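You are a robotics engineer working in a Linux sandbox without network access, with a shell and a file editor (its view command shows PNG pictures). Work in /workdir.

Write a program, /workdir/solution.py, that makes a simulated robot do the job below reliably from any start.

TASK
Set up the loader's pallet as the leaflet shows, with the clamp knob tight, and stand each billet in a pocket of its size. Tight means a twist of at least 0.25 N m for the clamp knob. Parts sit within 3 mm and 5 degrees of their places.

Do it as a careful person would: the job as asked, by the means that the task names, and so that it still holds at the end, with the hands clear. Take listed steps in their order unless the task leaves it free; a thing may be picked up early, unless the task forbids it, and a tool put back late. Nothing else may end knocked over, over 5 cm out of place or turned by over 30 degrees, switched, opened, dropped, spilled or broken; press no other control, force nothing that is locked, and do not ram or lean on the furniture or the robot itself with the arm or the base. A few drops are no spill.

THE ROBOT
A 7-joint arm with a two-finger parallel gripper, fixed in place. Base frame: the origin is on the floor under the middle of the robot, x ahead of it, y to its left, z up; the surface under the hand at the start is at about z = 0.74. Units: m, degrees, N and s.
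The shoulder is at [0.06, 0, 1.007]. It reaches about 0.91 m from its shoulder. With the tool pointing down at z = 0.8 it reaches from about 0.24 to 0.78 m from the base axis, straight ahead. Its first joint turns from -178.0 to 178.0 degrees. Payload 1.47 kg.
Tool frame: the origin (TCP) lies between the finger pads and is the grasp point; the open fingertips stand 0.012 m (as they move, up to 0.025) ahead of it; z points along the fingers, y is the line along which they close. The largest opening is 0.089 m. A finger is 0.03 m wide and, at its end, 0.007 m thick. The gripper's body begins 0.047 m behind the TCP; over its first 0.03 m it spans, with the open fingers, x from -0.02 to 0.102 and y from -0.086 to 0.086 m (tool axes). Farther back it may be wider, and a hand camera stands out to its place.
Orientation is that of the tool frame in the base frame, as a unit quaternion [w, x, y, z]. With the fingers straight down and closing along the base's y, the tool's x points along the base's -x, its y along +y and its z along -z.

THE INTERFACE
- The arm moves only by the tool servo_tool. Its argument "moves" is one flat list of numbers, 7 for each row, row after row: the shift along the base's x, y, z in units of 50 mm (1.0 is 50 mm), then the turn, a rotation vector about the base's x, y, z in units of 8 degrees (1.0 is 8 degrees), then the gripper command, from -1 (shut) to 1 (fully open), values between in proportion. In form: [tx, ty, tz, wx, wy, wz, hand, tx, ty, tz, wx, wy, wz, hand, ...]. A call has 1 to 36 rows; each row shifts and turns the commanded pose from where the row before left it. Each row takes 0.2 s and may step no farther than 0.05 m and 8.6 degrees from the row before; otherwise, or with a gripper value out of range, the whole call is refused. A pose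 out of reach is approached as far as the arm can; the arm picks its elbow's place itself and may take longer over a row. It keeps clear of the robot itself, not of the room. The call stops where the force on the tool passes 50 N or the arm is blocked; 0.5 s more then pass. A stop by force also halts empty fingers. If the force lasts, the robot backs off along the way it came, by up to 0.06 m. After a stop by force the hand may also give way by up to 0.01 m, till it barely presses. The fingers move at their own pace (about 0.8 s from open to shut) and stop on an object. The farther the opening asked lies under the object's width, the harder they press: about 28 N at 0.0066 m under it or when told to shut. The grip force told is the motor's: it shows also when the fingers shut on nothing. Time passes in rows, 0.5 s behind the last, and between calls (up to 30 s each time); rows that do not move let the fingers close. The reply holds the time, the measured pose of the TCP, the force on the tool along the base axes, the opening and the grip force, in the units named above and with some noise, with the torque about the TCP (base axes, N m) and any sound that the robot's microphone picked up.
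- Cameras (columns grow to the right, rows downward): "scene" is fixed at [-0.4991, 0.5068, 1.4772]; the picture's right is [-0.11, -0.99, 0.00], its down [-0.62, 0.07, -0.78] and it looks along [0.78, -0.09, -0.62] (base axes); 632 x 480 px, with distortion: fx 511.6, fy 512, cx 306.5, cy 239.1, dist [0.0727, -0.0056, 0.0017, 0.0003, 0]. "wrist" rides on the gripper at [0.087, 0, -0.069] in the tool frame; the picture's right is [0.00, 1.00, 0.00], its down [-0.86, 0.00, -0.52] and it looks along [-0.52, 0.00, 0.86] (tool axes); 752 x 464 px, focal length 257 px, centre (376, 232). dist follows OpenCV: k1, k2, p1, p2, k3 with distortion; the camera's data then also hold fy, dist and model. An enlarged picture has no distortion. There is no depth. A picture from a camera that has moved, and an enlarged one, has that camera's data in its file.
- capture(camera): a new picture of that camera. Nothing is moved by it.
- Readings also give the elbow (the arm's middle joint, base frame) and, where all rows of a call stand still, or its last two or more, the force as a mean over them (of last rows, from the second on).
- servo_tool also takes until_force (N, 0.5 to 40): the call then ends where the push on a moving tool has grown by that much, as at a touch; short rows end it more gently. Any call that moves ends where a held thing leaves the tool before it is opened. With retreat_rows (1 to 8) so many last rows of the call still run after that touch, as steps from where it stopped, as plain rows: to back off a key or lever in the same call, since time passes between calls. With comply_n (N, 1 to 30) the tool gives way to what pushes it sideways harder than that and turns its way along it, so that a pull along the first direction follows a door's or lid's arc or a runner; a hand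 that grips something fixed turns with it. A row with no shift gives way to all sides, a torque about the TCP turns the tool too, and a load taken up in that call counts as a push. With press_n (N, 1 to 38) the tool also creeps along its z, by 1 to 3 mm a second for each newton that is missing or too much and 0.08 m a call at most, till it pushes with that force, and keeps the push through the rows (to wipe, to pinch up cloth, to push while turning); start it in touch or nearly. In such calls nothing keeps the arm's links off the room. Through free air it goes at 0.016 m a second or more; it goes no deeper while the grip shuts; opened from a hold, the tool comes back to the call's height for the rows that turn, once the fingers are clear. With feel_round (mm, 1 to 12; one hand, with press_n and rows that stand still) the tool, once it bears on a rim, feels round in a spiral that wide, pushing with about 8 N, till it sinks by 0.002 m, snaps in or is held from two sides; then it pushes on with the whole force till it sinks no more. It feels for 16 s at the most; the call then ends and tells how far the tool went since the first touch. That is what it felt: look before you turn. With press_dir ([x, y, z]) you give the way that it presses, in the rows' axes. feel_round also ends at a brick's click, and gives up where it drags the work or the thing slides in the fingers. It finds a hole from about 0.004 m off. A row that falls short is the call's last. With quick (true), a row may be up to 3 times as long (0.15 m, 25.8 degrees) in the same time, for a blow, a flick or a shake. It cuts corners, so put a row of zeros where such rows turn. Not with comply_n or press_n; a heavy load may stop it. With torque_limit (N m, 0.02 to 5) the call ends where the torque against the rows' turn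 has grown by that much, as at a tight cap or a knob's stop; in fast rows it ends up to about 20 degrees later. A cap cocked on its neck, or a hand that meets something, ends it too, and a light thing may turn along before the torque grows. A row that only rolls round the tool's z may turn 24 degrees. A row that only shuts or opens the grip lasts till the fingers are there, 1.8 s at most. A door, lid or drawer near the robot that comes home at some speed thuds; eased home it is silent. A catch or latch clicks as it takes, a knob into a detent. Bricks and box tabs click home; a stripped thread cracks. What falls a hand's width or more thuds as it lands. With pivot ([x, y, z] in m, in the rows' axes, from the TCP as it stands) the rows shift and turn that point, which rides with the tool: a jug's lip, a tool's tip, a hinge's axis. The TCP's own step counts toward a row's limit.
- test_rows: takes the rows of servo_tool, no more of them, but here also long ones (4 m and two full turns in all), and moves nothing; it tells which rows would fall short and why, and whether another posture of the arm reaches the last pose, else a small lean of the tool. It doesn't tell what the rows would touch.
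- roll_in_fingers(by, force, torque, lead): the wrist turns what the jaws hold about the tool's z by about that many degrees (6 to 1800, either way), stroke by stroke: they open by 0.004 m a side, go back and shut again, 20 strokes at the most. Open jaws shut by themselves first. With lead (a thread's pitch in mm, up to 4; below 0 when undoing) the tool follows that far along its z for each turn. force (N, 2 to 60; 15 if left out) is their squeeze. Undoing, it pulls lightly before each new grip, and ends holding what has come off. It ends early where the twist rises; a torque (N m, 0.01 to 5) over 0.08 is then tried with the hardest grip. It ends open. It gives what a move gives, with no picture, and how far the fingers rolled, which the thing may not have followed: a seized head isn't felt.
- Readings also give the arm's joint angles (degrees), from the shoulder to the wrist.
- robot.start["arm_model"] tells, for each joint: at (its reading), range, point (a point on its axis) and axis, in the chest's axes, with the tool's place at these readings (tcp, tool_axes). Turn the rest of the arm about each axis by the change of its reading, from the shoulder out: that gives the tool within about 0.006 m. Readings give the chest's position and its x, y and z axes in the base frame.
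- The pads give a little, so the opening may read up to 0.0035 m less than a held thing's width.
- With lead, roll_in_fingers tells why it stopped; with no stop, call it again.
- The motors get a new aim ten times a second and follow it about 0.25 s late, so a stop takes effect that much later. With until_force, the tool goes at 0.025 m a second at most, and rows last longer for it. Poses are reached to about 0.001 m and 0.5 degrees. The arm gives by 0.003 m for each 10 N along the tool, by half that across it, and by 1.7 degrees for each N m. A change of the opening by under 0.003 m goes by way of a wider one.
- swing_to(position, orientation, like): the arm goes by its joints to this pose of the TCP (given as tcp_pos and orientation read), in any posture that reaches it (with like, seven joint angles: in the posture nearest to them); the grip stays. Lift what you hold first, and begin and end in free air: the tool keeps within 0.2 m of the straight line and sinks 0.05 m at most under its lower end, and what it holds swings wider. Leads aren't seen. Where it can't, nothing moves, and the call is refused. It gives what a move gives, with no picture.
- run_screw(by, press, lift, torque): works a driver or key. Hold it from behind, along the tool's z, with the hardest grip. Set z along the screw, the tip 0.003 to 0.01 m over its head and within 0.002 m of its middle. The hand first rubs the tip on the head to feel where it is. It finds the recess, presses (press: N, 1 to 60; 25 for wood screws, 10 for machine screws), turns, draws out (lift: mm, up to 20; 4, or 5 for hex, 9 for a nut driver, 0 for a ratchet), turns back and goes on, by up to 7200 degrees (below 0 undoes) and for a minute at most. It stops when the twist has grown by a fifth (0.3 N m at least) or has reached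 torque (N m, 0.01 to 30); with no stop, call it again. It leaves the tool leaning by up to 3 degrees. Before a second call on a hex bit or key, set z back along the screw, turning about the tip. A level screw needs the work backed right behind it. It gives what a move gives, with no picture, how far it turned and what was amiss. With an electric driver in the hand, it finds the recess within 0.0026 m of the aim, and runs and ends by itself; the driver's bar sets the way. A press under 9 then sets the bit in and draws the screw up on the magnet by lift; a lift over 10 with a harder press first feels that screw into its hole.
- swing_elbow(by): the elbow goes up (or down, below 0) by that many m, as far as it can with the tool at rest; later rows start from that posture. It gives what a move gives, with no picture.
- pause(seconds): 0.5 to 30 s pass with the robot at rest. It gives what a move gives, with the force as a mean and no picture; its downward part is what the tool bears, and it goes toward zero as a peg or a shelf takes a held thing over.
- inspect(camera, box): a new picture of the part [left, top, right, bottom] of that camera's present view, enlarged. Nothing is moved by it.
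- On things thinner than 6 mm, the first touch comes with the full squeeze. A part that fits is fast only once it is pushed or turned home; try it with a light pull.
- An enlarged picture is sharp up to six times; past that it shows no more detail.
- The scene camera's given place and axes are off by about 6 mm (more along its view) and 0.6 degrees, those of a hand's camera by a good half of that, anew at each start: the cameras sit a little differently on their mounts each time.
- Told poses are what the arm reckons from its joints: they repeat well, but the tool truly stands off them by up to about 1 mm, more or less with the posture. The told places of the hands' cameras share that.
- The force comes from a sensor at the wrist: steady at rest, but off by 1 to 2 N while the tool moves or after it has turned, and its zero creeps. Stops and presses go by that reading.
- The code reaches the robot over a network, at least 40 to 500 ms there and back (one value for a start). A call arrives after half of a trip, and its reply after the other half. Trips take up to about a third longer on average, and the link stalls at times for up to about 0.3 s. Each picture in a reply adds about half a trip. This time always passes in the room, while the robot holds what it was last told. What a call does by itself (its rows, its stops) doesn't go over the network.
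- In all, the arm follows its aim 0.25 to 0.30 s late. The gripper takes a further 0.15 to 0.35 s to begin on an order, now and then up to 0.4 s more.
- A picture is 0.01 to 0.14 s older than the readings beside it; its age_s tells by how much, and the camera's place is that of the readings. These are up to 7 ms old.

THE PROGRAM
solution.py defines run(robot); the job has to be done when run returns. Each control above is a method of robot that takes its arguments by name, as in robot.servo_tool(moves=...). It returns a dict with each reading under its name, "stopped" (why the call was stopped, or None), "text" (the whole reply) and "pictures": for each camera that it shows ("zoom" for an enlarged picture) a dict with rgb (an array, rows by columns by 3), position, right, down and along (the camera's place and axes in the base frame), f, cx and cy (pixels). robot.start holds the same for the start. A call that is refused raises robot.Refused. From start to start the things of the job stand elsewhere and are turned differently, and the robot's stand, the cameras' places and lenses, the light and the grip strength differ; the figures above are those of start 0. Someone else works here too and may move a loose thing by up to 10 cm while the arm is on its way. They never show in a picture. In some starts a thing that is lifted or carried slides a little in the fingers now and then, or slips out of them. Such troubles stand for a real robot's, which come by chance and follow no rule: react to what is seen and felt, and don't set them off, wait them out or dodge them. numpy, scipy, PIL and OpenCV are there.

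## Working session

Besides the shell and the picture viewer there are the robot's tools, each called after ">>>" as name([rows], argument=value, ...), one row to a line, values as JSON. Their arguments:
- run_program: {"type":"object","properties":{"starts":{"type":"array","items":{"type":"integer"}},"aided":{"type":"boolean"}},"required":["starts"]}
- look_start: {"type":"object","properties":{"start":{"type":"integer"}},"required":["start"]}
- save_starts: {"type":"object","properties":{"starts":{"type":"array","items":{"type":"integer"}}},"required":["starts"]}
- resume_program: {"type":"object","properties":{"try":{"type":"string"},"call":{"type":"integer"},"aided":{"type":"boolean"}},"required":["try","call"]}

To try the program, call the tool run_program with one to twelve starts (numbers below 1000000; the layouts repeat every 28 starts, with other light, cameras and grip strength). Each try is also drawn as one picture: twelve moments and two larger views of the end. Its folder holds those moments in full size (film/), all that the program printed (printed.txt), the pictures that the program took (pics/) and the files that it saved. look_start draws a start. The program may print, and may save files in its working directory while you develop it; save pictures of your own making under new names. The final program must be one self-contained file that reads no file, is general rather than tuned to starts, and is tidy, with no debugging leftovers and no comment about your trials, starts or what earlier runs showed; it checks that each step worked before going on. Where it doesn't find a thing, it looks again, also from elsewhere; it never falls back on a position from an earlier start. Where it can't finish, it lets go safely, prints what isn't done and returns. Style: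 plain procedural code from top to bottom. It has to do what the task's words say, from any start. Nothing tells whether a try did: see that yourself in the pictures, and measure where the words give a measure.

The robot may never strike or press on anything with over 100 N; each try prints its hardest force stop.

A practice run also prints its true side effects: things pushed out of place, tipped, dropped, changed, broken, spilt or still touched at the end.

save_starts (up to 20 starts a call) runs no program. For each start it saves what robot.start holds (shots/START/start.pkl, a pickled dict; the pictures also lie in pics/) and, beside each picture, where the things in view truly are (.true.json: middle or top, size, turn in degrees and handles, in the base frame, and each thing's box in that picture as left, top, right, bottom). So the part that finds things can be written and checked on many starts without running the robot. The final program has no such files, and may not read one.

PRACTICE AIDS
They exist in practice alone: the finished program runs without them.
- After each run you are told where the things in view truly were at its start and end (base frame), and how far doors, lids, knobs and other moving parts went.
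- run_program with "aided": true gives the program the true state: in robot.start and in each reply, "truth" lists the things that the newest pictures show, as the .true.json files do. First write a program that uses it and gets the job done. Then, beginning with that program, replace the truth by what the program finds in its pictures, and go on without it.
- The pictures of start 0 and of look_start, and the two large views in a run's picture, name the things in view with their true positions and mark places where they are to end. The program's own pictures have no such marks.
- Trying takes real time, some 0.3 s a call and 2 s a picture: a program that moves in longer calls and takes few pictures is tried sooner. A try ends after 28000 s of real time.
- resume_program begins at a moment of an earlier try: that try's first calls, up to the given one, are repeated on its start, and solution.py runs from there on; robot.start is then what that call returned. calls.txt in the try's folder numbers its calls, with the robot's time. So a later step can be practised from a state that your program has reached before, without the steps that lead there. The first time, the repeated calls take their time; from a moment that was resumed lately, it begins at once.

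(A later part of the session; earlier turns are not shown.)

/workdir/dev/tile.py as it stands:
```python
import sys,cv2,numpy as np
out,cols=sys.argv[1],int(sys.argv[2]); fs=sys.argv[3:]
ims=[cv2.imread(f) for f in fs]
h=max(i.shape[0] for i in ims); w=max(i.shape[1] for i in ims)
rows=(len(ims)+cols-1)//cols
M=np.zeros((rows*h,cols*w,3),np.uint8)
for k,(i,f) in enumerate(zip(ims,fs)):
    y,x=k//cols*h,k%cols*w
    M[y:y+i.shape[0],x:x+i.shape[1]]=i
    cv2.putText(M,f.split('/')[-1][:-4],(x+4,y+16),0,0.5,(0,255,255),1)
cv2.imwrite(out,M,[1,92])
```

```bash
cd /workdir; cut -c1-420 runs/005_start13/printed.txt | head -30; cat runs/005_start13/calls.txt; python3 dev/tile.py view/a.jpg 2 runs/005_start13/pics/00[1-9]*.png runs/005_start13/pics/01*.png; ls runs/005_start13/pics/*.png
```

```text
/workdir/runs/005_start13 True 3.13.15 (main, Aug  5 2026, 12:25:43) [GCC 15.3.0]
go 1.8 6 [0.1 0.  0.4] [0.062  0.1498 0.178 ] None [] 0.9
t: 1.8
tcp_pos: [0.3501, 0.45, 1.0004]
orientation: [-0.001, -0.384, 0.923, 0.001]
ft_force: [1.0, -0.9, 0.8]
moment: [0.13, 0.12, -0.01]
opening: 0.0887
finger_force: 0.1
joint angles: [48.1, 11.8, 10.0, 97.0, -2.0, 71.4, -166.6]
elbow: [0.1269, 0.0881, 1.2831]
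joints allow a turn about the tool's z of: [340.0, -10.0]
chest position: [0.0, -0.0001, 1.007]
chest axes: [[1.0, 0.0, 0.0], [0.0, 1.0, 0.0], [0.0, 0.0, 1.0]]
{'stopped': None, 't': 1.8, 'tcp_pos': [0.3501, 0.45, 1.0004], 'orientation': [-0.001, -0.384, 0.923, 0.001], 'ft_force': [1.0, -0.9, 0.8], 'moment': [0.13, 0.12, -0.01], 'opening': 0.0887, 'finger_force': 0.1, 'joint angles': [48.1, 11.8, 10.0, 97.0, -2.0, 71.4, -166.6], 'elbow': [0.1269, 0.0881, 1.2831], "joints allow a turn about the tool's z of": [340.0, -10.0], 'chest position': [0.0, -0.0001, 1.007], 'chest axe
{'stopped': None, 'text': 'would fall short: row 1 (row 1: joint 7 at its end (1 is at the shoulder); short by 0.148 m and 0.0 degrees; no clear posture reaches the last pose from here)', 'would fall short': 'row 1 (row 1: joint 7 at its end (1 is at the shoulder); short by 0.148 m and 0.0 degrees; no clear posture reaches the last pose from here)', 'truth': [{'name': 'support post', 'centre': [0.137, 0.495, 0.758], 
go 3.3 5 [-12.6026 -57.6026  31.0529] [ 8.8628 -9.0139  0.0557] None [] 0.99
go 5.5 6 [ 0.7974 -0.4026 -0.1471] [ 0.0686 -0.0695  0.0386] None [] 1.03
go 8.4 11 [ 47.9215 -40.4429   1.9529] [ 0.0096 -0.2383 -5.4589] None [] 1.44
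go 9.3 8 [  90.8978 -264.7874  -64.4471] [  0.0407  -0.2603 -10.5257] None [] 0.48
Traceback (most recent call last):
  File "solution.py", line 41, in run
    over([0.08,0.795,0.745],0.27,85,0.25)
    ~~~~^^^^^^^^^^^^^^^^^^^^^^^^^^^^^^^^^
  File "solution.py", line 34, in over
    zoom(P,size)
1 1.8 s servo_tool
2 1.8 s test_rows
3 3.3 s servo_tool
4 3.4 s capture
5 3.4 s inspect
6 5.5 s servo_tool
7 5.5 s capture
8 5.6 s inspect
9 8.4 s servo_tool
10 8.4 s capture
11 8.5 s inspect
12 9.3 s servo_tool
13 9.3 s capture
runs/005_start13/pics/000_scene.png
runs/005_start13/pics/000_wrist.png
runs/005_start13/pics/004_wrist.png
runs/005_start13/pics/005_zoom.png
runs/005_start13/pics/008_wrist.png
runs/005_start13/pics/009_zoom.png
runs/005_start13/pics/011_wrist.png
runs/005_start13/pics/012_zoom.png
runs/005_start13/pics/014_wrist.png
```

View /workdir/view/a.jpg

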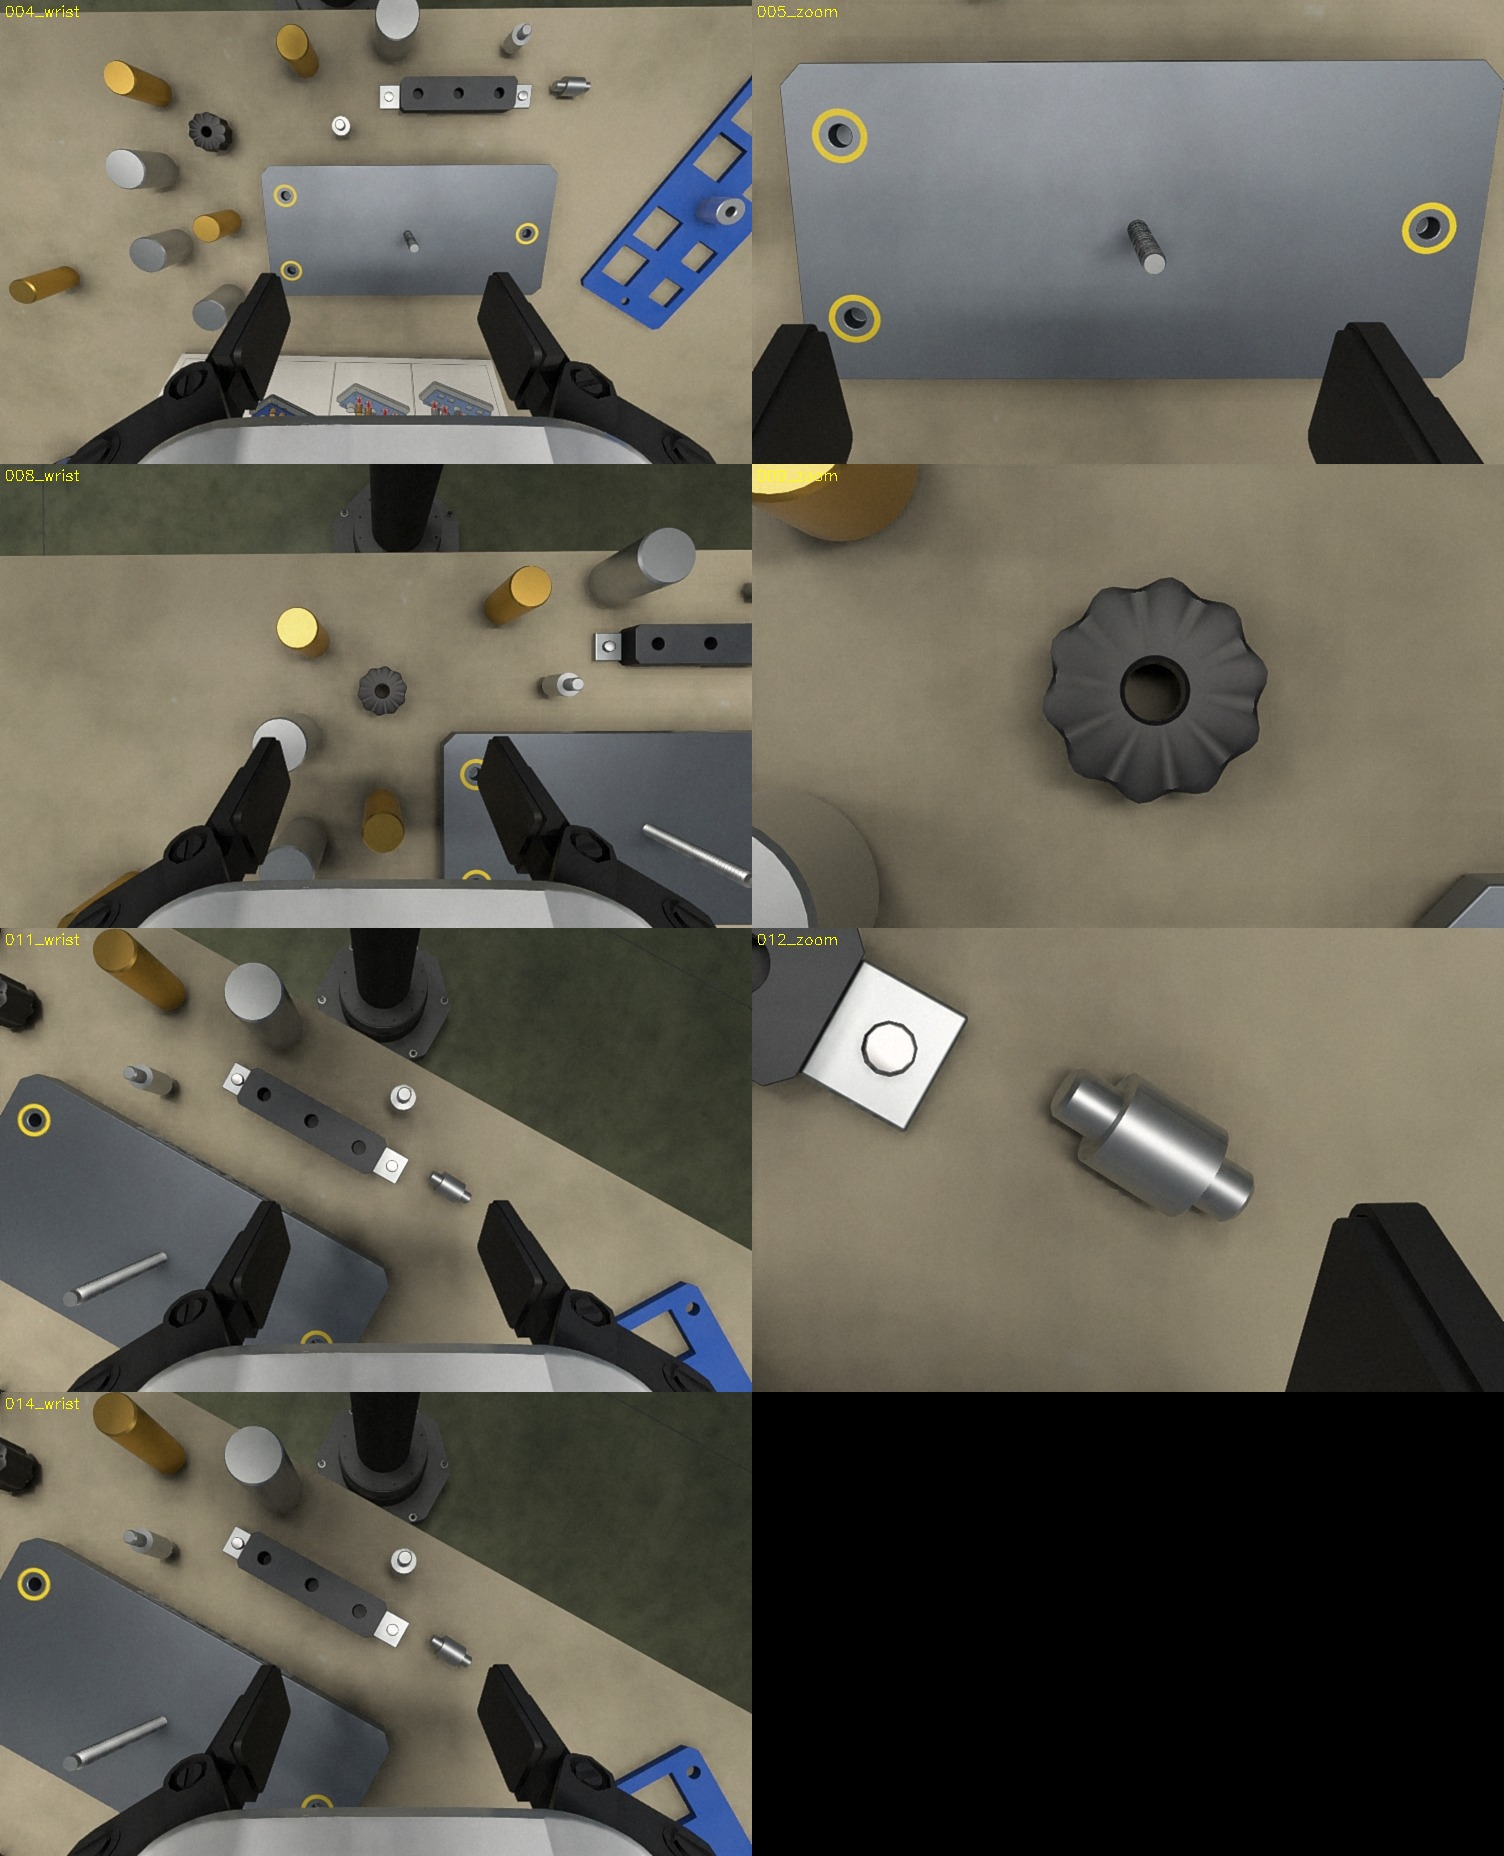

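```bash
cd /workdir; cat > dev/ex.py <<'E'
import numpy as np, time, json
from scipy.spatial.transform import Rotation as Rot
np.set_printoptions(precision=2,suppress=True,linewidth=200)
R0=np.diag([1.,-1,-1]); SH=np.array([0.06,0,1.007]); CAM=np.array([0.087,0,-0.07])
S={}
def rz(a): return Rot.from_euler('z',a,degrees=True).as_matrix()
def rv(v): return Rot.from_rotvec(v,degrees=True).as_matrix()
def wrap(a): return (a+180)%360-180
def az(p): return np.degrees(np.arctan2(p[1]-SH[1],p[0]-SH[0]))
def ori(p,rel,out=0,side=0): return rz(az(p))@rv([side,-out,0])@rz(rel)@R0
def split(p,R):
    M=rz(-az(p))@R@R0; z=M[:,2]; ax=np.cross([0,0,1],z); n=np.linalg.norm(ax)
    v=ax/max(n,1e-9)*np.degrees(np.arctan2(n,z[2])); Z=rv(-v)@M
    return np.array([np.degrees(np.arctan2(Z[1,0],Z[0,0])),-v[1],v[0]])
def pose():
    r=S['r']; q=r['orientation']
    return np.array(r['tcp_pos']),Rot.from_quat([q[1],q[2],q[3],q[0]]).as_matrix()
def go(p,R,g=1,tag='',**k):
    p=np.array(p,float);p0,Ra=pose(); a,b=split(p0,Ra),split(p,R)
    for n in range(1,200):
        ps=[p0+(p-p0)*i/n for i in range(n+1)]; Rs=[ori(q,*(a+(b-a)*i/n)) for i,q in enumerate(ps)]
        rows=[list((ps[i+1]-ps[i])/.05)+list(Rot.from_matrix(Rs[i+1]@Rs[i].T).as_rotvec(degrees=True)/8)+[g] for i in range(n)]
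        A=np.array(rows)
        if np.linalg.norm(A[:,:3],axis=1).max()<.9 and np.linalg.norm(A[:,3:6],axis=1).max()<1.05: break
    for i in range(0,n,36):
        r=S['robot'].servo_tool(moves=[float(x) for x in A[i:i+36].ravel()],**k); S['r']=r
    p1,R1=pose()
    print('go',tag,r['t'],n,(p1-p)*1000,Rot.from_matrix(R1@R.T).as_rotvec(degrees=True),r['stopped'],r['joint angles'],r['ft_force'],r['opening'])
    return r
def home(robot,p):
    S['robot']=robot; R=ori(p,0); q=Rot.from_matrix(R).as_quat()
    r=robot.swing_to(position=list(p),orientation=[q[3],q[0],q[1],q[2]],like=[az(p),0,0,100,0,80,0]); S['r']=r
    print(r['text'].replace('\n',' | '))
def zoom(P,size):
    p,R=pose(); d=R.T@(np.array(P)-p)-CAM
    z=d@[-.5176,0,.8556]; u=376+257.1*d[1]/z; v=232+257.1*(d@[-.8556,0,-.5176])/z
    h=min(max(size/2*257/z,39),232); w=h*752/464
    u=np.clip(u,w,752-w); v=np.clip(v,h,464-h)
    return S['robot'].inspect(camera='wrist',box=[int(u-w),int(v-h),int(u+w),int(v+h)])
def aim(P,dist,rel,out=0,side=0):
    R=ori(P,rel,out,side)
    return np.array(P)-R@(CAM+dist*np.array([-.5176,0,.8556])),R
E
cat > solution.py <<'E'
import sys; sys.path.insert(0,'/workdir/dev')
from ex import *
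def run(robot):
    T={t['name']:t for t in robot.start['truth']}
    B=np.array(T['pallet base']['centre']); B[2]=0.752
    u=rz(T['pallet base']['yaw'])[:,0]
    p=SH+(B-SH)*0.8; p[2]=1.05
    home(robot,p)
    for i in range(3):
        r=robot.servo_tool(moves=[0,0,0,0,0,0,1]); S['r']=r; print(r['tcp_pos'],r['orientation'],r['ft_force'])
    for rel,out,d in [(0,0,.3),(0,31,.28),(90,0,.3),(160,0,.3),(-90,0,.3),(-160,0,.3)]:
        go(*aim(B,d,rel,out)); robot.capture(camera='wrist'); zoom(B,0.24)
    for x in (-.135,.135):
        for rel in (-90,0,90):
            go(*aim(B+u*x,.2,rel)); zoom(B+u*x,0.13)
    P=np.array(T['grid plate']['centre']); P[2]=.745
    for rel,out,d in [(0,31,.25),(90,20,.3),(-90,20,.3)]:
        go(*aim(P,d,rel,out)); zoom(P,0.26); zoom(P,0.1)
E
```

```text
(no output)
```

>>> run_program(starts=[24,4], aided=true)

```text
start 24: the program ran to its end; ended at 66 s after 43 calls; force stops 0; side effects: none; picture: runs/006_start24/film.png
truly, at the start (base frame, m): support post middle [0.463, 0.141, 0.758], turned 82.0 degrees; support post middle [0.13, 0.361, 0.758], turned -172.0 degrees; support post middle [0.254, 0.344, 0.758], turned 145.0 degrees; grid plate middle [0.148, 0.591, 0.752], turned -152.0 degrees; steel billet middle [0.355, 0.195, 0.762], turned -30.0 degrees; steel billet middle [0.644, 0.194, 0.762], turned -71.0 degrees; steel billet middle [0.761, 0.35, 0.762], turned -109.0 degrees; steel billet middle [0.682, 0.086, 0.762], turned -179.0 degrees; brass billet middle [0.523, 0.107, 0.762], turned 108.0 degrees; brass billet middle [0.67, 0.328, 0.762], turned 77.0 degrees; brass billet middle [0.536, 0.012, 0.762], turned -119.0 degrees; brass billet middle [0.609, -0.001, 0.762],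 turned -43.0 degrees; clamp knob middle [0.414, 0.112, 0.751], turned 118.0 degrees; pallet base middle [0.385, 0.385, 0.777], turned -45.0 degrees; leaflet middle [0.545, 0.629, 0.873], turned -42.0 degrees
truly, at the end (base frame, m): support post middle [0.13, 0.361, 0.758], turned -172.0 degrees; support post middle [0.254, 0.344, 0.758], turned 145.0 degrees; grid plate middle [0.148, 0.591, 0.752], turned -152.0 degrees; steel billet middle [0.355, 0.195, 0.762], turned -30.0 degrees; steel billet middle [0.761, 0.35, 0.762], turned -109.0 degrees; brass billet middle [0.523, 0.107, 0.762], turned 108.0 degrees; brass billet middle [0.536, 0.012, 0.762], turned -119.0 degrees; brass billet middle [0.609, -0.001, 0.762], turned -43.0 degrees; clamp knob middle [0.414, 0.112, 0.751], turned 118.0 degrees; pallet base middle [0.385, 0.385, 0.777], turned -45.0 degrees; leaflet middle [0.545, 0.629, 0.873], turned -42.0 degrees
t: 3.8 | tcp_pos: [0.3202, 0.3082, 1.05] | orientation: [0.0, 0.907, 0.422, 0.0] | ft_force: [-0.3, -0.7, -0.2] | moment: [0.06, -0.04, 0.06] | opening: 0.0888 | finger_force: 0.0 | joint angles: [48.1, -14.8, 1.5, 118.6, 0.4, 76.1, -0.5] | elbow: [0.0431, -0.017, 1.3041] | chest position: [-0.0001, 0.0, 1.007] | chest axes: [[1.0, 0.0, 0.0], [0.0, 1.0, 0.0], [0.0, 0.0, 1.0]]
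[0.32, 0.3083, 1.0498] [0.0, 0.906, 0.422, 0.0] [-0.4, -0.4, -0.3]
[0.32, 0.3083, 1.0498] [0.0, 0.906, 0.422, 0.0] [-0.3, -0.5, -0.2]
[0.32, 0.3083, 1.0498] [0.0, 0.906, 0.422, 0.0] [-0.4, -0.4, -0.3]
go  9.3 5 [-0.44 -0.18  1.62] [0.1  0.05 0.12] None [47.7, 20.7, 2.6, 94.5, -0.9, 64.8, 0.5] [-0.3, -0.4, -0.5] 0.0888
go  12.3 4 [ 0.61  0.39 -1.48] [-0.05  0.02 -0.11] None [47.3, -12.0, 2.8, 150.8, 1.8, 10.2, -1.2] [-0.2, -0.4, -0.4] 0.0888
go  16.1 12 [-0.82 -0.44  0.52] [0.08 0.22 0.04] None [54.3, 8.7, 3.4, 111.0, -0.3, 60.3, -82.1] [-0.3, -0.1, -0.2] 0.0888
go  19.2 9 [ 0.63  0.56 -0.48] [ 0.5 -0.1 -0.4] None [48.9, -3.9, 3.8, 126.3, 0.6, 57.1, -157.1] [0.2, 0.0, 0.1] 0.0888
go  26.6 30 [-0.08 -1.86 -0.18] [ 0.18 -0.19  0.18] None [50.4, 8.5, -8.8, 111.6, 1.5, 59.9, 80.9] [-0.8, -0.5, -0.2] 0.0888
go  29.7 9 [-0.26  0.69 -0.58] [-0.03 -0.16 -0.03] None [53.3, -3.6, -6.2, 126.0, -0.6, 57.6, 157.6] [0.0, -0.1, -0.1] 0.0888
go  33.2 11 [ 0.35 -0.24  0.18] [-0.5  -0.12  0.24] None [60.7, 19.7, 2.3, 111.0, -1.6, 49.8, 89.2] [-0.8, -0.7, -0.3] 0.0888
go  36.6 11 [-0.26  0.13  0.18] [-0.38  0.17  0.06] None [49.2, 23.4, 17.0, 106.7, -8.5, 51.5, 5.8] [-0.4, -0.4, -0.5] 0.0888
go  40.0 11 [-0.43 -0.18  0.18] [-0.09  0.14 -0.12] None [36.0, 23.0, 33.1, 110.8, -15.8, 50.9, -77.2] [-0.1, 0.1, -0.4] 0.0888
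go  46.4 26 [ 0.57  0.97 -0.02] [ 0.1  -0.05 -0.09] None [34.9, 15.9, -2.2, 116.7, 0.8, 47.3, 87.8] [-0.6, -0.6, -0.7] 0.0888
go  49.7 11 [ 0.13 -0.11  0.38] [ 0.18 -0.18 -0.  ] None [27.5, 18.5, 7.5, 113.1, -3.2, 48.4, 2.2] [-0.5, -0.6, -0.4] 0.0888
go  53.1 11 [-0.59 -0.05  0.38] [ 0.05 -0.15  0.01] None [16.4, 16.6, 21.1, 117.1, -8.1, 47.5, -82.4] [-0.4, -0.3, -0.1] 0.0888
go  56.1 10 [0.46 0.56 0.12] [-0.15 -0.07 -0.06] None [52.7, 10.6, 26.6, 132.6, -21.7, 7.5, 16.8] [-0.2, -0.1, 0.2] 0.0888
go  59.8 11 [-0.26 -0.3  -0.12] [-0.25 -0.09 -0.17] None [39.2, 7.1, 50.8, 126.5, -16.2, 30.3, -70.0] [-0.1, 0.1, 0.1] 0.0888
go  65.6 22 [1.77 0.01 0.18] [ 0.07 -0.34 -0.21] None [42.1, 5.2, 31.7, 127.0, -0.4, 28.7, 82.2] [-0.7, -0.4, -0.1] 0.0888

start 4: the program ran to its end; ended at 70 s after 43 calls; force stops 0; side effects: none; picture: runs/006_start4/film.png
truly, at the start (base frame, m): support post middle [0.369, 0.182, 0.758], turned 65.0 degrees; support post middle [0.25, 0.325, 0.758], turned -128.0 degrees; support post middle [0.421, 0.163, 0.758], turned 126.0 degrees; grid plate middle [0.24, 0.637, 0.752], turned 128.0 degrees; steel billet middle [0.823, 0.313, 0.762], turned -156.0 degrees; steel billet middle [0.725, 0.266, 0.762], turned -90.0 degrees; steel billet middle [0.595, 0.042, 0.762], turned 86.0 degrees; steel billet middle [0.742, 0.101, 0.762], turned 123.0 degrees; brass billet middle [0.681, 0.052, 0.762], turned 62.0 degrees; brass billet middle [0.68, 0.151, 0.762], turned -160.0 degrees; brass billet middle [0.781, 0.218, 0.762], turned -94.0 degrees; brass billet middle [0.661, 0.381, 0.762], turned -67.0 degrees; clamp knob middle [0.62, -0.03, 0.751], turned -38.0 degrees; pallet base middle [0.491, 0.35, 0.777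], turned -45.0 degrees
truly, at the end (base frame, m): support post middle [0.369, 0.182, 0.758], turned 65.0 degrees; support post middle [0.25, 0.325, 0.758], turned -128.0 degrees; support post middle [0.421, 0.163, 0.758], turned 126.0 degrees; grid plate middle [0.24, 0.637, 0.752], turned 128.0 degrees; steel billet middle [0.823, 0.313, 0.762], turned -156.0 degrees; steel billet middle [0.595, 0.042, 0.762], turned 86.0 degrees; brass billet middle [0.681, 0.052, 0.762], turned 62.0 degrees; clamp knob middle [0.62, -0.03, 0.751], turned -38.0 degrees; pallet base middle [0.491, 0.35, 0.777], turned -45.0 degrees; leaflet middle [0.644, 0.613, 0.873], turned -47.0 degrees
t: 3.8 | tcp_pos: [0.4051, 0.2803, 1.0497] | orientation: [0.001, 0.943, 0.333, -0.002] | ft_force: [0.6, 2.3, -0.2] | moment: [-0.35, 0.07, 0.02] | opening: 0.0888 | finger_force: 0.1 | joint angles: [43.9, -6.7, -4.5, 110.6, -0.5, 76.2, 0.6] | elbow: [0.0761, 0.0093, 1.304] | chest position: [-0.0001, -0.0, 1.0072] | chest axes: [[1.0, 0.0, 0.0], [0.0, 1.0, 0.0], [0.0, 0.0, 1.0]]
[0.405, 0.28, 1.0499] [0.0, 0.943, 0.334, -0.001] [0.5, 2.3, -0.4]
[0.405, 0.28, 1.0498] [0.0, 0.943, 0.334, -0.001] [0.4, 2.2, -0.5]
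[0.405, 0.28, 1.0498] [0.0, 0.943, 0.334, -0.001] [0.6, 2.4, -0.7]
go  8.8 5 [0.8  0.06 0.42] [-0.18  0.18 -0.07] None [39.1, 32.1, -0.1, 77.3, 0.1, 70.8, 0.0] [0.6, 2.2, 0.0] 0.0888
go  11.3 4 [-0.65 -0.25  0.32] [ 0.22 -0.3  -0.14] None [38.7, -2.9, 0.4, 141.2, -0.6, 10.4, 0.7] [0.5, 2.2, -0.2] 0.0888
go  15.4 12 [-0.86 -0.1  -0.78] [0.05 0.1  0.1 ] None [39.0, 18.5, 8.2, 98.2, -2.7, 63.6, -81.2] [0.2, 0.9, -0.1] 0.0888
go  18.9 9 [-0.07 -0.38  0.12] [ 0.15 -0.21  0.15] None [28.1, 5.6, 14.1, 115.2, -1.5, 59.1, -156.3] [-0.2, -0.7, 0.4] 0.0888
go  26.5 30 [0.46 0.8  0.02] [ 0.1  -0.05 -0.26] None [42.9, 18.8, -12.4, 97.9, 4.5, 63.7, 80.2] [0.4, 2.1, -0.5] 0.0888
go  30.0 9 [ 0.29 -0.52  0.22] [-0.41  0.03  0.25] None [52.3, 6.1, -16.5, 114.6, 1.6, 59.8, 155.7] [0.0, 1.1, -0.1] 0.0888
go  34.0 11 [0.66 0.28 0.08] [0.07 0.22 0.16] None [55.0, 24.0, -4.3, 104.6, 2.5, 51.5, 86.4] [0.6, 2.5, -0.5] 0.0888
go  37.5 11 [-0.98  0.25  0.28] [-0.15  0.05 -0.19] None [43.4, 27.1, 11.3, 100.5, -6.6, 53.1, 4.7] [0.8, 2.8, -0.4] 0.0888
go  41.0 11 [ 0.75 -0.6  -0.52] [ 0.11 -0.04  0.05] None [30.0, 26.5, 28.0, 104.7, -15.4, 52.4, -78.2] [0.1, 0.8, 0.0] 0.0888
go  47.3 25 [-0.85  0.33  0.18] [ 0.1  -0.06 -0.07] None [35.5, 29.1, -13.3, 97.6, 7.9, 54.1, 83.5] [0.4, 2.4, -0.4] 0.0888
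go  51.0 11 [ 0.07  0.17 -0.42] [ 0.03 -0.11  0.32] None [23.0, 31.7, 3.4, 92.7, -2.2, 55.5, 1.1] [0.5, 2.7, -0.7] 0.0888
go  54.4 11 [ 0.63 -0.11  0.38] [ 0.04 -0.16 -0.23] None [10.5, 30.1, 20.1, 97.3, -12.3, 54.6, -80.4] [0.2, 1.3, 0.0] 0.0888
go  58.8 11 [ 0.57 -0.65 -1.18] [ 0.15  0.15 -0.03] None [55.4, 20.4, 17.8, 118.5, -20.7, 11.5, 15.5] [0.3, 2.0, -0.1] 0.0888
go  62.7 11 [0.07 1.28 1.28] [ 0.12 -0.04  0.01] None [43.8, 20.1, 40.3, 111.1, -26.1, 35.6, -65.1] [0.2, 0.9, 0.3] 0.0888
go  68.8 22 [ 0.95  0.31 -1.12] [0.24 0.04 0.15] None [55.8, 15.9, 12.0, 112.4, -1.1, 32.0, 83.1] [0.8, 2.2, -0.4] 0.0888
```

```bash
cd /workdir; ls runs/006_start24/pics/*.png | xargs -n1 basename | tr '\n' ' '; D=runs/006_start24/pics; python3 dev/tile.py view/a.jpg 2 $(ls $D/*zoom.png | sed -n '2p;8p;13,16p')
```

```text
000_scene.png 000_wrist.png 007_wrist.png 008_zoom.png 011_wrist.png 012_zoom.png 014_wrist.png 015_zoom.png 018_wrist.png 019_zoom.png 022_wrist.png 023_zoom.png 025_wrist.png 026_zoom.png 029_zoom.png 031_zoom.png 034_zoom.png 037_zoom.png 039_zoom.png 042_zoom.png 044_zoom.png 045_zoom.png 048_zoom.png 049_zoom.png 052_zoom.png 053_zoom.png 
```

View /workdir/view/a.jpg

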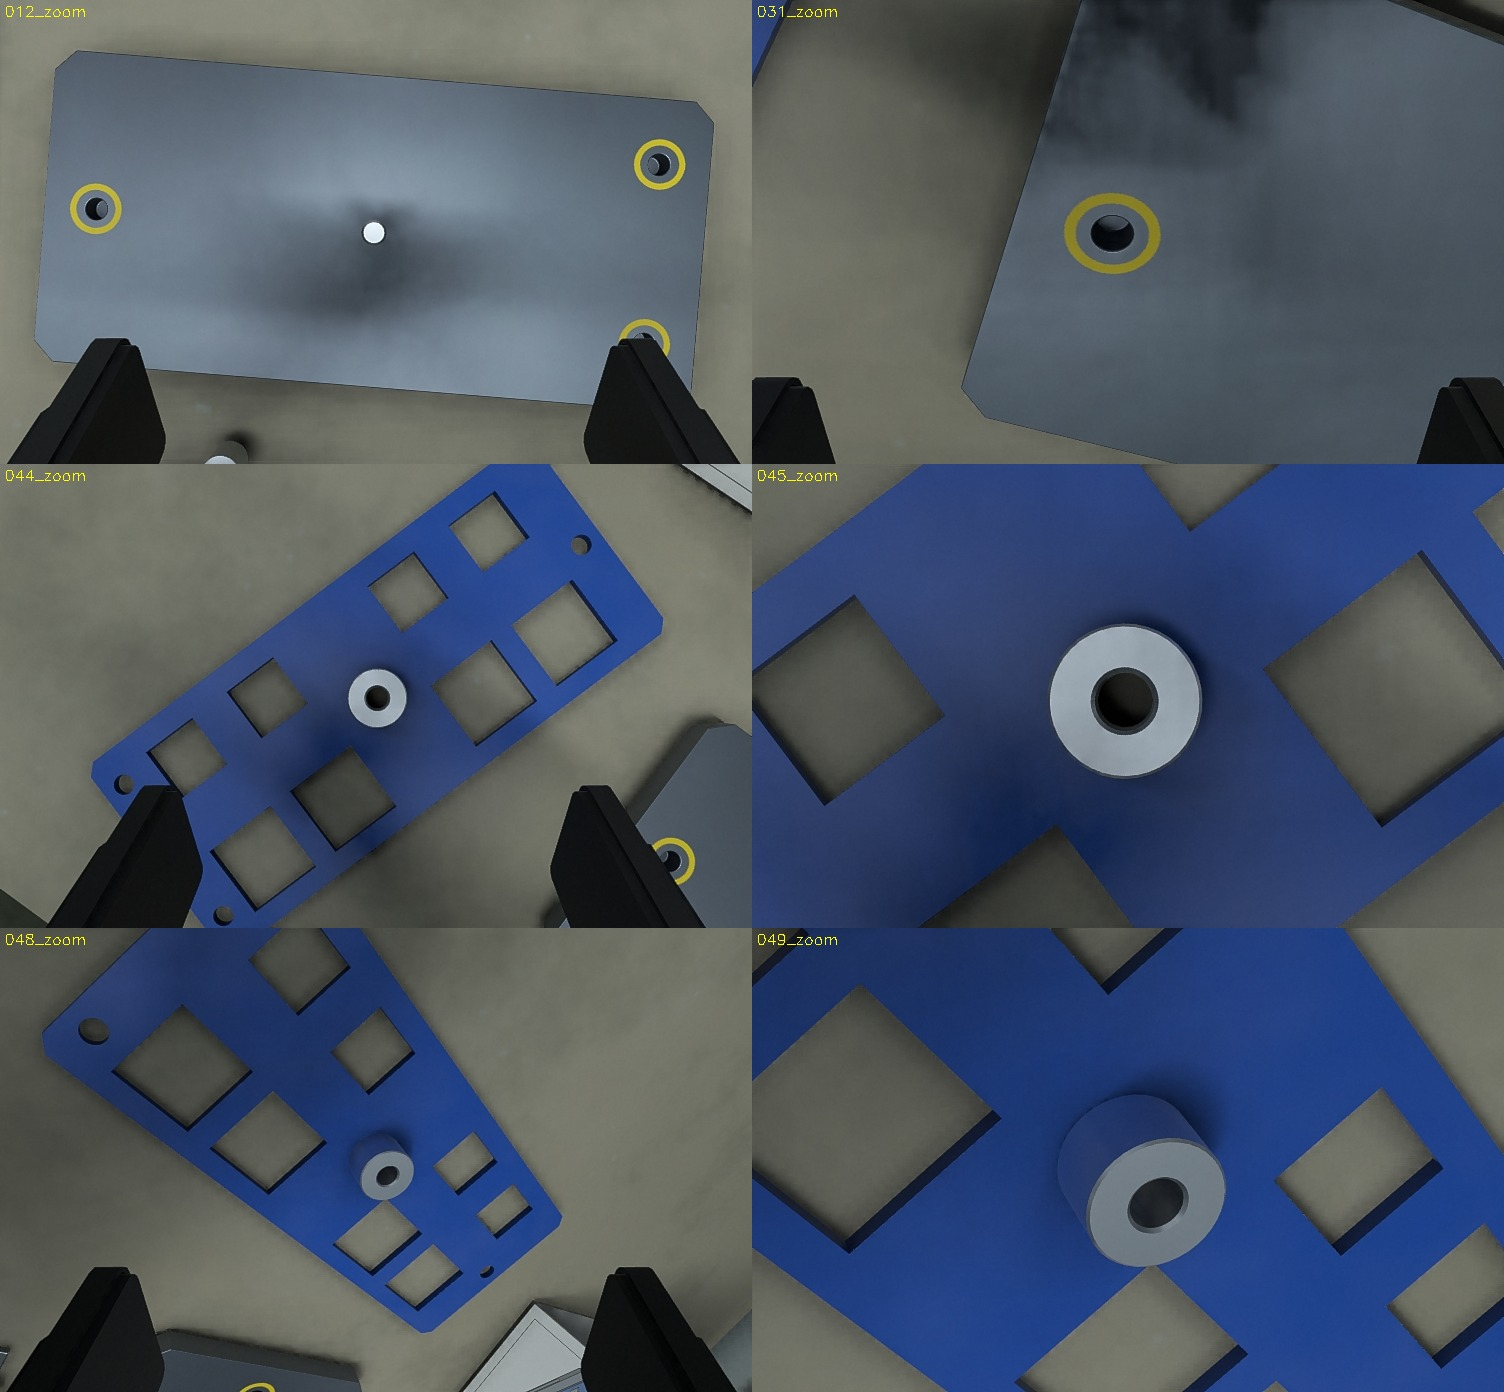

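```bash
cd /workdir; cat > dev/geo.py <<'E'
import numpy as np, cv2, json, glob, sys
from scipy.spatial.transform import Rotation as Rot
from scipy.optimize import least_squares
np.set_printoptions(precision=2,suppress=True,linewidth=200)
def load(f):
    c=json.load(open(f[:-4]+'.json')); c['rgb']=cv2.imread(f)[:,:,::-1].copy(); c['name']=f.split('/')[-1]; return c
def cam(c,d=np.zeros(6)):
    A=np.array([c['right'],c['down'],c['along']]); U,_,V=np.linalg.svd(A); A=U@V
    return np.array(c['position'])+A.T@d[:3], Rot.from_rotvec(d[3:]).as_matrix().T@A
OFF=0.5
def proj(c,P,d=np.zeros(6)):
    p,A=cam(c,d); q=(P-p)@A.T
    return np.stack([c['cx']+c['f']*q[...,0]/q[...,2]-OFF,c['cy']+c['f']*q[...,1]/q[...,2]-OFF],-1)
def rect(c,o,yaw,hx,hy,res,d=np.zeros(6)):
    x,y=np.meshgrid(np.arange(-hx,hx+res/2,res),np.arange(-hy,hy+res/2,res))
    P=o+np.stack([x,y,0*x],-1)@Rot.from_euler('z',yaw,degrees=True).as_matrix().T
    uv=proj(c,P,d).astype(np.float32)
    return cv2.remap(c['rgb'],uv[...,0],uv[...,1],cv2.INTER_LINEAR),P,x,y
def ring(c,o,d):
    im,P,x,y=rect(c,o,0,.022,.022,.0002,d); im=im.astype(float)
    Y=(np.minimum(im[...,0],im[...,1])-im[...,2])
    n,l,st,ce=cv2.connectedComponentsWithStats((Y>(np.percentile(Y,97)+np.percentile(Y,30))/2).astype(np.uint8))
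    if n<2: return
    k=1+np.argmax(st[1:,4]); m=(l==k).astype(np.uint8)
    cs,h=cv2.findContours(m,cv2.RETR_CCOMP,cv2.CHAIN_APPROX_NONE)
    cs=sorted(cs,key=len)[::-1][:2]
    if len(cs)<2: return
    E=[cv2.fitEllipse(k) for k in cs if len(k)>20]
    if len(E)<2 or abs(E[0][1][0]-E[0][1][1])>5 or not 100<E[0][1][0]<140: return
    ce=(np.array(E[0][0])+E[1][0])/2
    return o+np.r_[ce*.0002-.022,0],[np.mean(e[1])*.2 for e in E]
def calib(run,B,yaw):
    C=[load(f) for f in sorted(glob.glob(run+'/pics/*.png'))[2:-6]]
    L=np.array([[-.137,0,0],[.137,.044,0],[.137,-.044,0]])
    W=B+L@Rot.from_euler('z',yaw,degrees=True).as_matrix().T
    d=np.zeros(6)
    for it in range(2):
        obs=[]
        for c in C:
            for k in range(3):
                r=ring(c,W[k],d)
                if r: obs.append((c,k,proj(c,r[0],d),r[1]))
        def res(x):
            W=x[6:].reshape(3,3)
            return np.concatenate([(proj(c,W[k],x[:6])-uv)/c['f']*((W[k]-c['position'])@c['along'])*1000 for c,k,uv,_ in obs])
        s=least_squares(res,np.r_[d,W.ravel()],x_scale=.001); d=s.x[:6]; W=s.x[6:].reshape(3,3)
    return d,W,obs,s.fun.reshape(-1,2)
if __name__=='__main__':
  for run,B in [('runs/006_start24',[.385,.385,.752]),('runs/006_start4',[.491,.35,.752])]:
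    d,W,obs,r=calib(run,np.array(B),-45)
    print(d[:3]*1000,np.degrees(d[3:]),'rms',r.std(),len(obs)); print(W*1000)
    print((W-B)@Rot.from_euler('z',-45,degrees=True).as_matrix()*1000, np.median([o[3] for o in obs],0))
    print(' '.join(f"{o[0]['name'][1:5]}{o[1]}{e}" for o,e in zip(obs,r)))
    np.save(run+'/cal.npy',d)
E
python3 dev/geo.py
```

```text
[ 0.16 -0.49  6.17] [-0.29  0.11  0.04] rms 0.11527926526421395 38
[[286.58 483.36 756.29]
 [514.93 318.64 756.55]
 [451.35 255.03 756.55]]
[[-139.15   -0.04    4.29]
 [ 138.8    44.95    4.55]
 [ 138.81  -44.99    4.55]] [25.28 19.11]
07_w0[0.15 0.08] 07_w1[-0.01  0.12] 07_w2[0.03 0.07] 08_z0[0.01 0.05] 08_z1[-0.08  0.09] 08_z2[-0.03  0.05] 11_w0[0.04 0.02] 11_w1[ 0.02 -0.01] 12_z0[0. 0.] 12_z1[ 0.05 -0.01] 14_w0[-0.25 -0.33] 15_z1[-0.14 -0.24] 15_z2[-0.11 -0.23] 18_w0[-0.01 -0.02] 18_w1[ 0.06 -0.09] 18_w2[ 0.08 -0.02] 19_z0[ 0.01 -0.07] 19_z1[ 0.02 -0.12] 19_z2[ 0.02 -0.05] 22_w0[0.11 0.16] 22_w1[0.08 0.02] 22_w2[0.13 0.  ] 23_z0[0.17 0.2 ] 25_w0[-0.13  0.08] 25_w1[-0.05  0.09] 25_w2[-0.04  0.14] 26_z0[-0.1   0.15] 26_z1[-0.15  0.11] 26_z2[-0.14  0.09] 29_z0[-0.09 -0.29] 31_z0[ 0.06 -0.29] 34_z0[0.06 0.12] 37_z1[-0.18  0.09] 37_z2[0.   0.04] 39_z1[ 0.09 -0.09] 39_z2[ 0.1  -0.03] 42_z1[0.1  0.07] 42_z2[0.1  0.06]
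[-2.02 -2.09 -4.5 ] [0.22 0.   0.34] rms 0.16652919911210015 38
[[394.95 448.63 756.96]
 [623.24 283.29 757.15]
 [559.47 219.76 756.88]]
[[-137.67    1.82    4.96]
 [ 140.68   46.33    5.15]
 [ 140.51  -43.68    4.88]] [25.4  19.05]
07_w0[0.13 0.24] 07_w1[-0.19  0.2 ] 07_w2[-0.1   0.14] 08_z0[-0.21  0.25] 08_z1[0.27 0.04] 08_z2[0.27 0.09] 11_w0[0.08 0.11] 11_w1[-0.02  0.06] 11_w2[-0.02 -0.02] 12_z0[-0.03  0.02] 12_z1[-0.01 -0.07] 12_z2[-0.02 -0.14] 14_w0[0.03 0.02] 15_z1[-0.07  0.02] 15_z2[-0.    0.02] 18_w0[-0.11 -0.37] 18_w2[-0.04 -0.27] 19_z0[-0.16 -0.25] 19_z1[-0.17 -0.3 ] 19_z2[-0.12 -0.22] 22_w1[-0.19  0.03] 22_w2[-0.2   0.04] 23_z0[-0.16  0.3 ] 25_w0[ 0.05 -0.04] 25_w1[ 0.1  -0.12] 25_w2[ 0.13 -0.01] 26_z0[ 0.06 -0.07] 26_z1[ 0.18 -0.1 ] 26_z2[0.15 0.  ] 29_z0[-0.39 -0.17] 31_z0[ 0.23 -0.23] 34_z0[0.4 0.1] 37_z1[-0.23  0.22] 37_z2[-0.18  0.16] 39_z1[-0.01 -0.11] 39_z2[0.1  0.05] 42_z1[0.24 0.18] 42_z2[0.2  0.21]
```

```bash
cd /workdir; cat > dev/geo2.py <<'E'
from geo import *
run='runs/006_start24'; d=np.load(run+'/cal.npy')
def grid(im,hx,hy,res,step=.01):
    im=im.copy()
    for x in np.arange(-hx,hx,step):
        u=int(round((x+hx)/res)); cv2.line(im,(u,0),(u,6),(255,0,0)); 
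        if round(x/step)%2==0: cv2.putText(im,str(int(round(x*1000))),(u-8,18),0,.35,(255,255,0))
    for y in np.arange(-hy,hy,step):
        v=int(round((y+hy)/res)); cv2.line(im,(0,v),(6,v),(255,0,0)); 
        if round(y/step)%2==0: cv2.putText(im,str(int(round(y*1000))),(8,v+4),0,.35,(255,255,0))
    return im
for name in ['044_zoom','048_zoom','052_zoom']:
  for z in (.745,.746):
    c=load(run+f'/pics/{name}.png'); o=np.array([.148,.591,z])
    im,P,x,y=rect(c,o,-152,.17,.08,.0002,d); f=im.astype(float)
    m=((f[...,2]-f[...,0])/(f.sum(-1)+1)>.08)&(f[...,2]>55)
    n,l,st,ce=cv2.connectedComponentsWithStats((~m).astype(np.uint8))
    print(name,z)
    for k in range(1,n):
        if 1500<st[k,4]<60000:
            (cx,cy),(w,h),a=cv2.minAreaRect(cv2.findNonZero((l==k).astype(np.uint8)))
            print('  (%.1f %.1f | %.1f %.1f %.1f)'%(cx*.2-170,cy*.2-80,w*.2,h*.2,(a+45)%90-45),end='')
    print()
c=load(run+'/pics/044_zoom.png')
a=grid(rect(c,np.array([.148,.591,.746]),-152,.17,.08,.0003,d)[0],.17,.08,.0003)
c=load(run+'/pics/018_wrist.png')
b=grid(rect(c,np.array([.3848,.385,.76]),-45,.17,.18,.0003,d)[0],.17,.18,.0003)
cv2.imwrite('view/a.jpg',np.vstack([a,b[:700]])[:,:,::-1])
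c=load(run+'/pics/045_zoom.png');im,P,x,y=rect(c,np.array([.148,.591,.765]),-152,.02,.02,.0001,d); print(im[200,::5,1])
c=load(run+'/pics/012_zoom.png');im,P,x,y=rect(c,np.array([.3848,.385,.815]),-45,.01,.01,.0001,d); print(im[100,::5,1])
c=load(run+'/pics/031_zoom.png');im,P,x,y=rect(c,np.array([.28658,.48336,.7563]),50+90,.01,.01,.0001,d); print(im[100,::2,1])
E
PYTHONPATH=dev python3 dev/geo2.py
```

```text
Traceback (most recent call last):
  File "/workdir/dev/geo2.py", line 1, in <module>
    from geo import *
  File "/workdir/dev/geo.py", line 1, in <module>
    import numpy as np, cv2, json, glob, sys
ModuleNotFoundError: No module named 'cv2'
```

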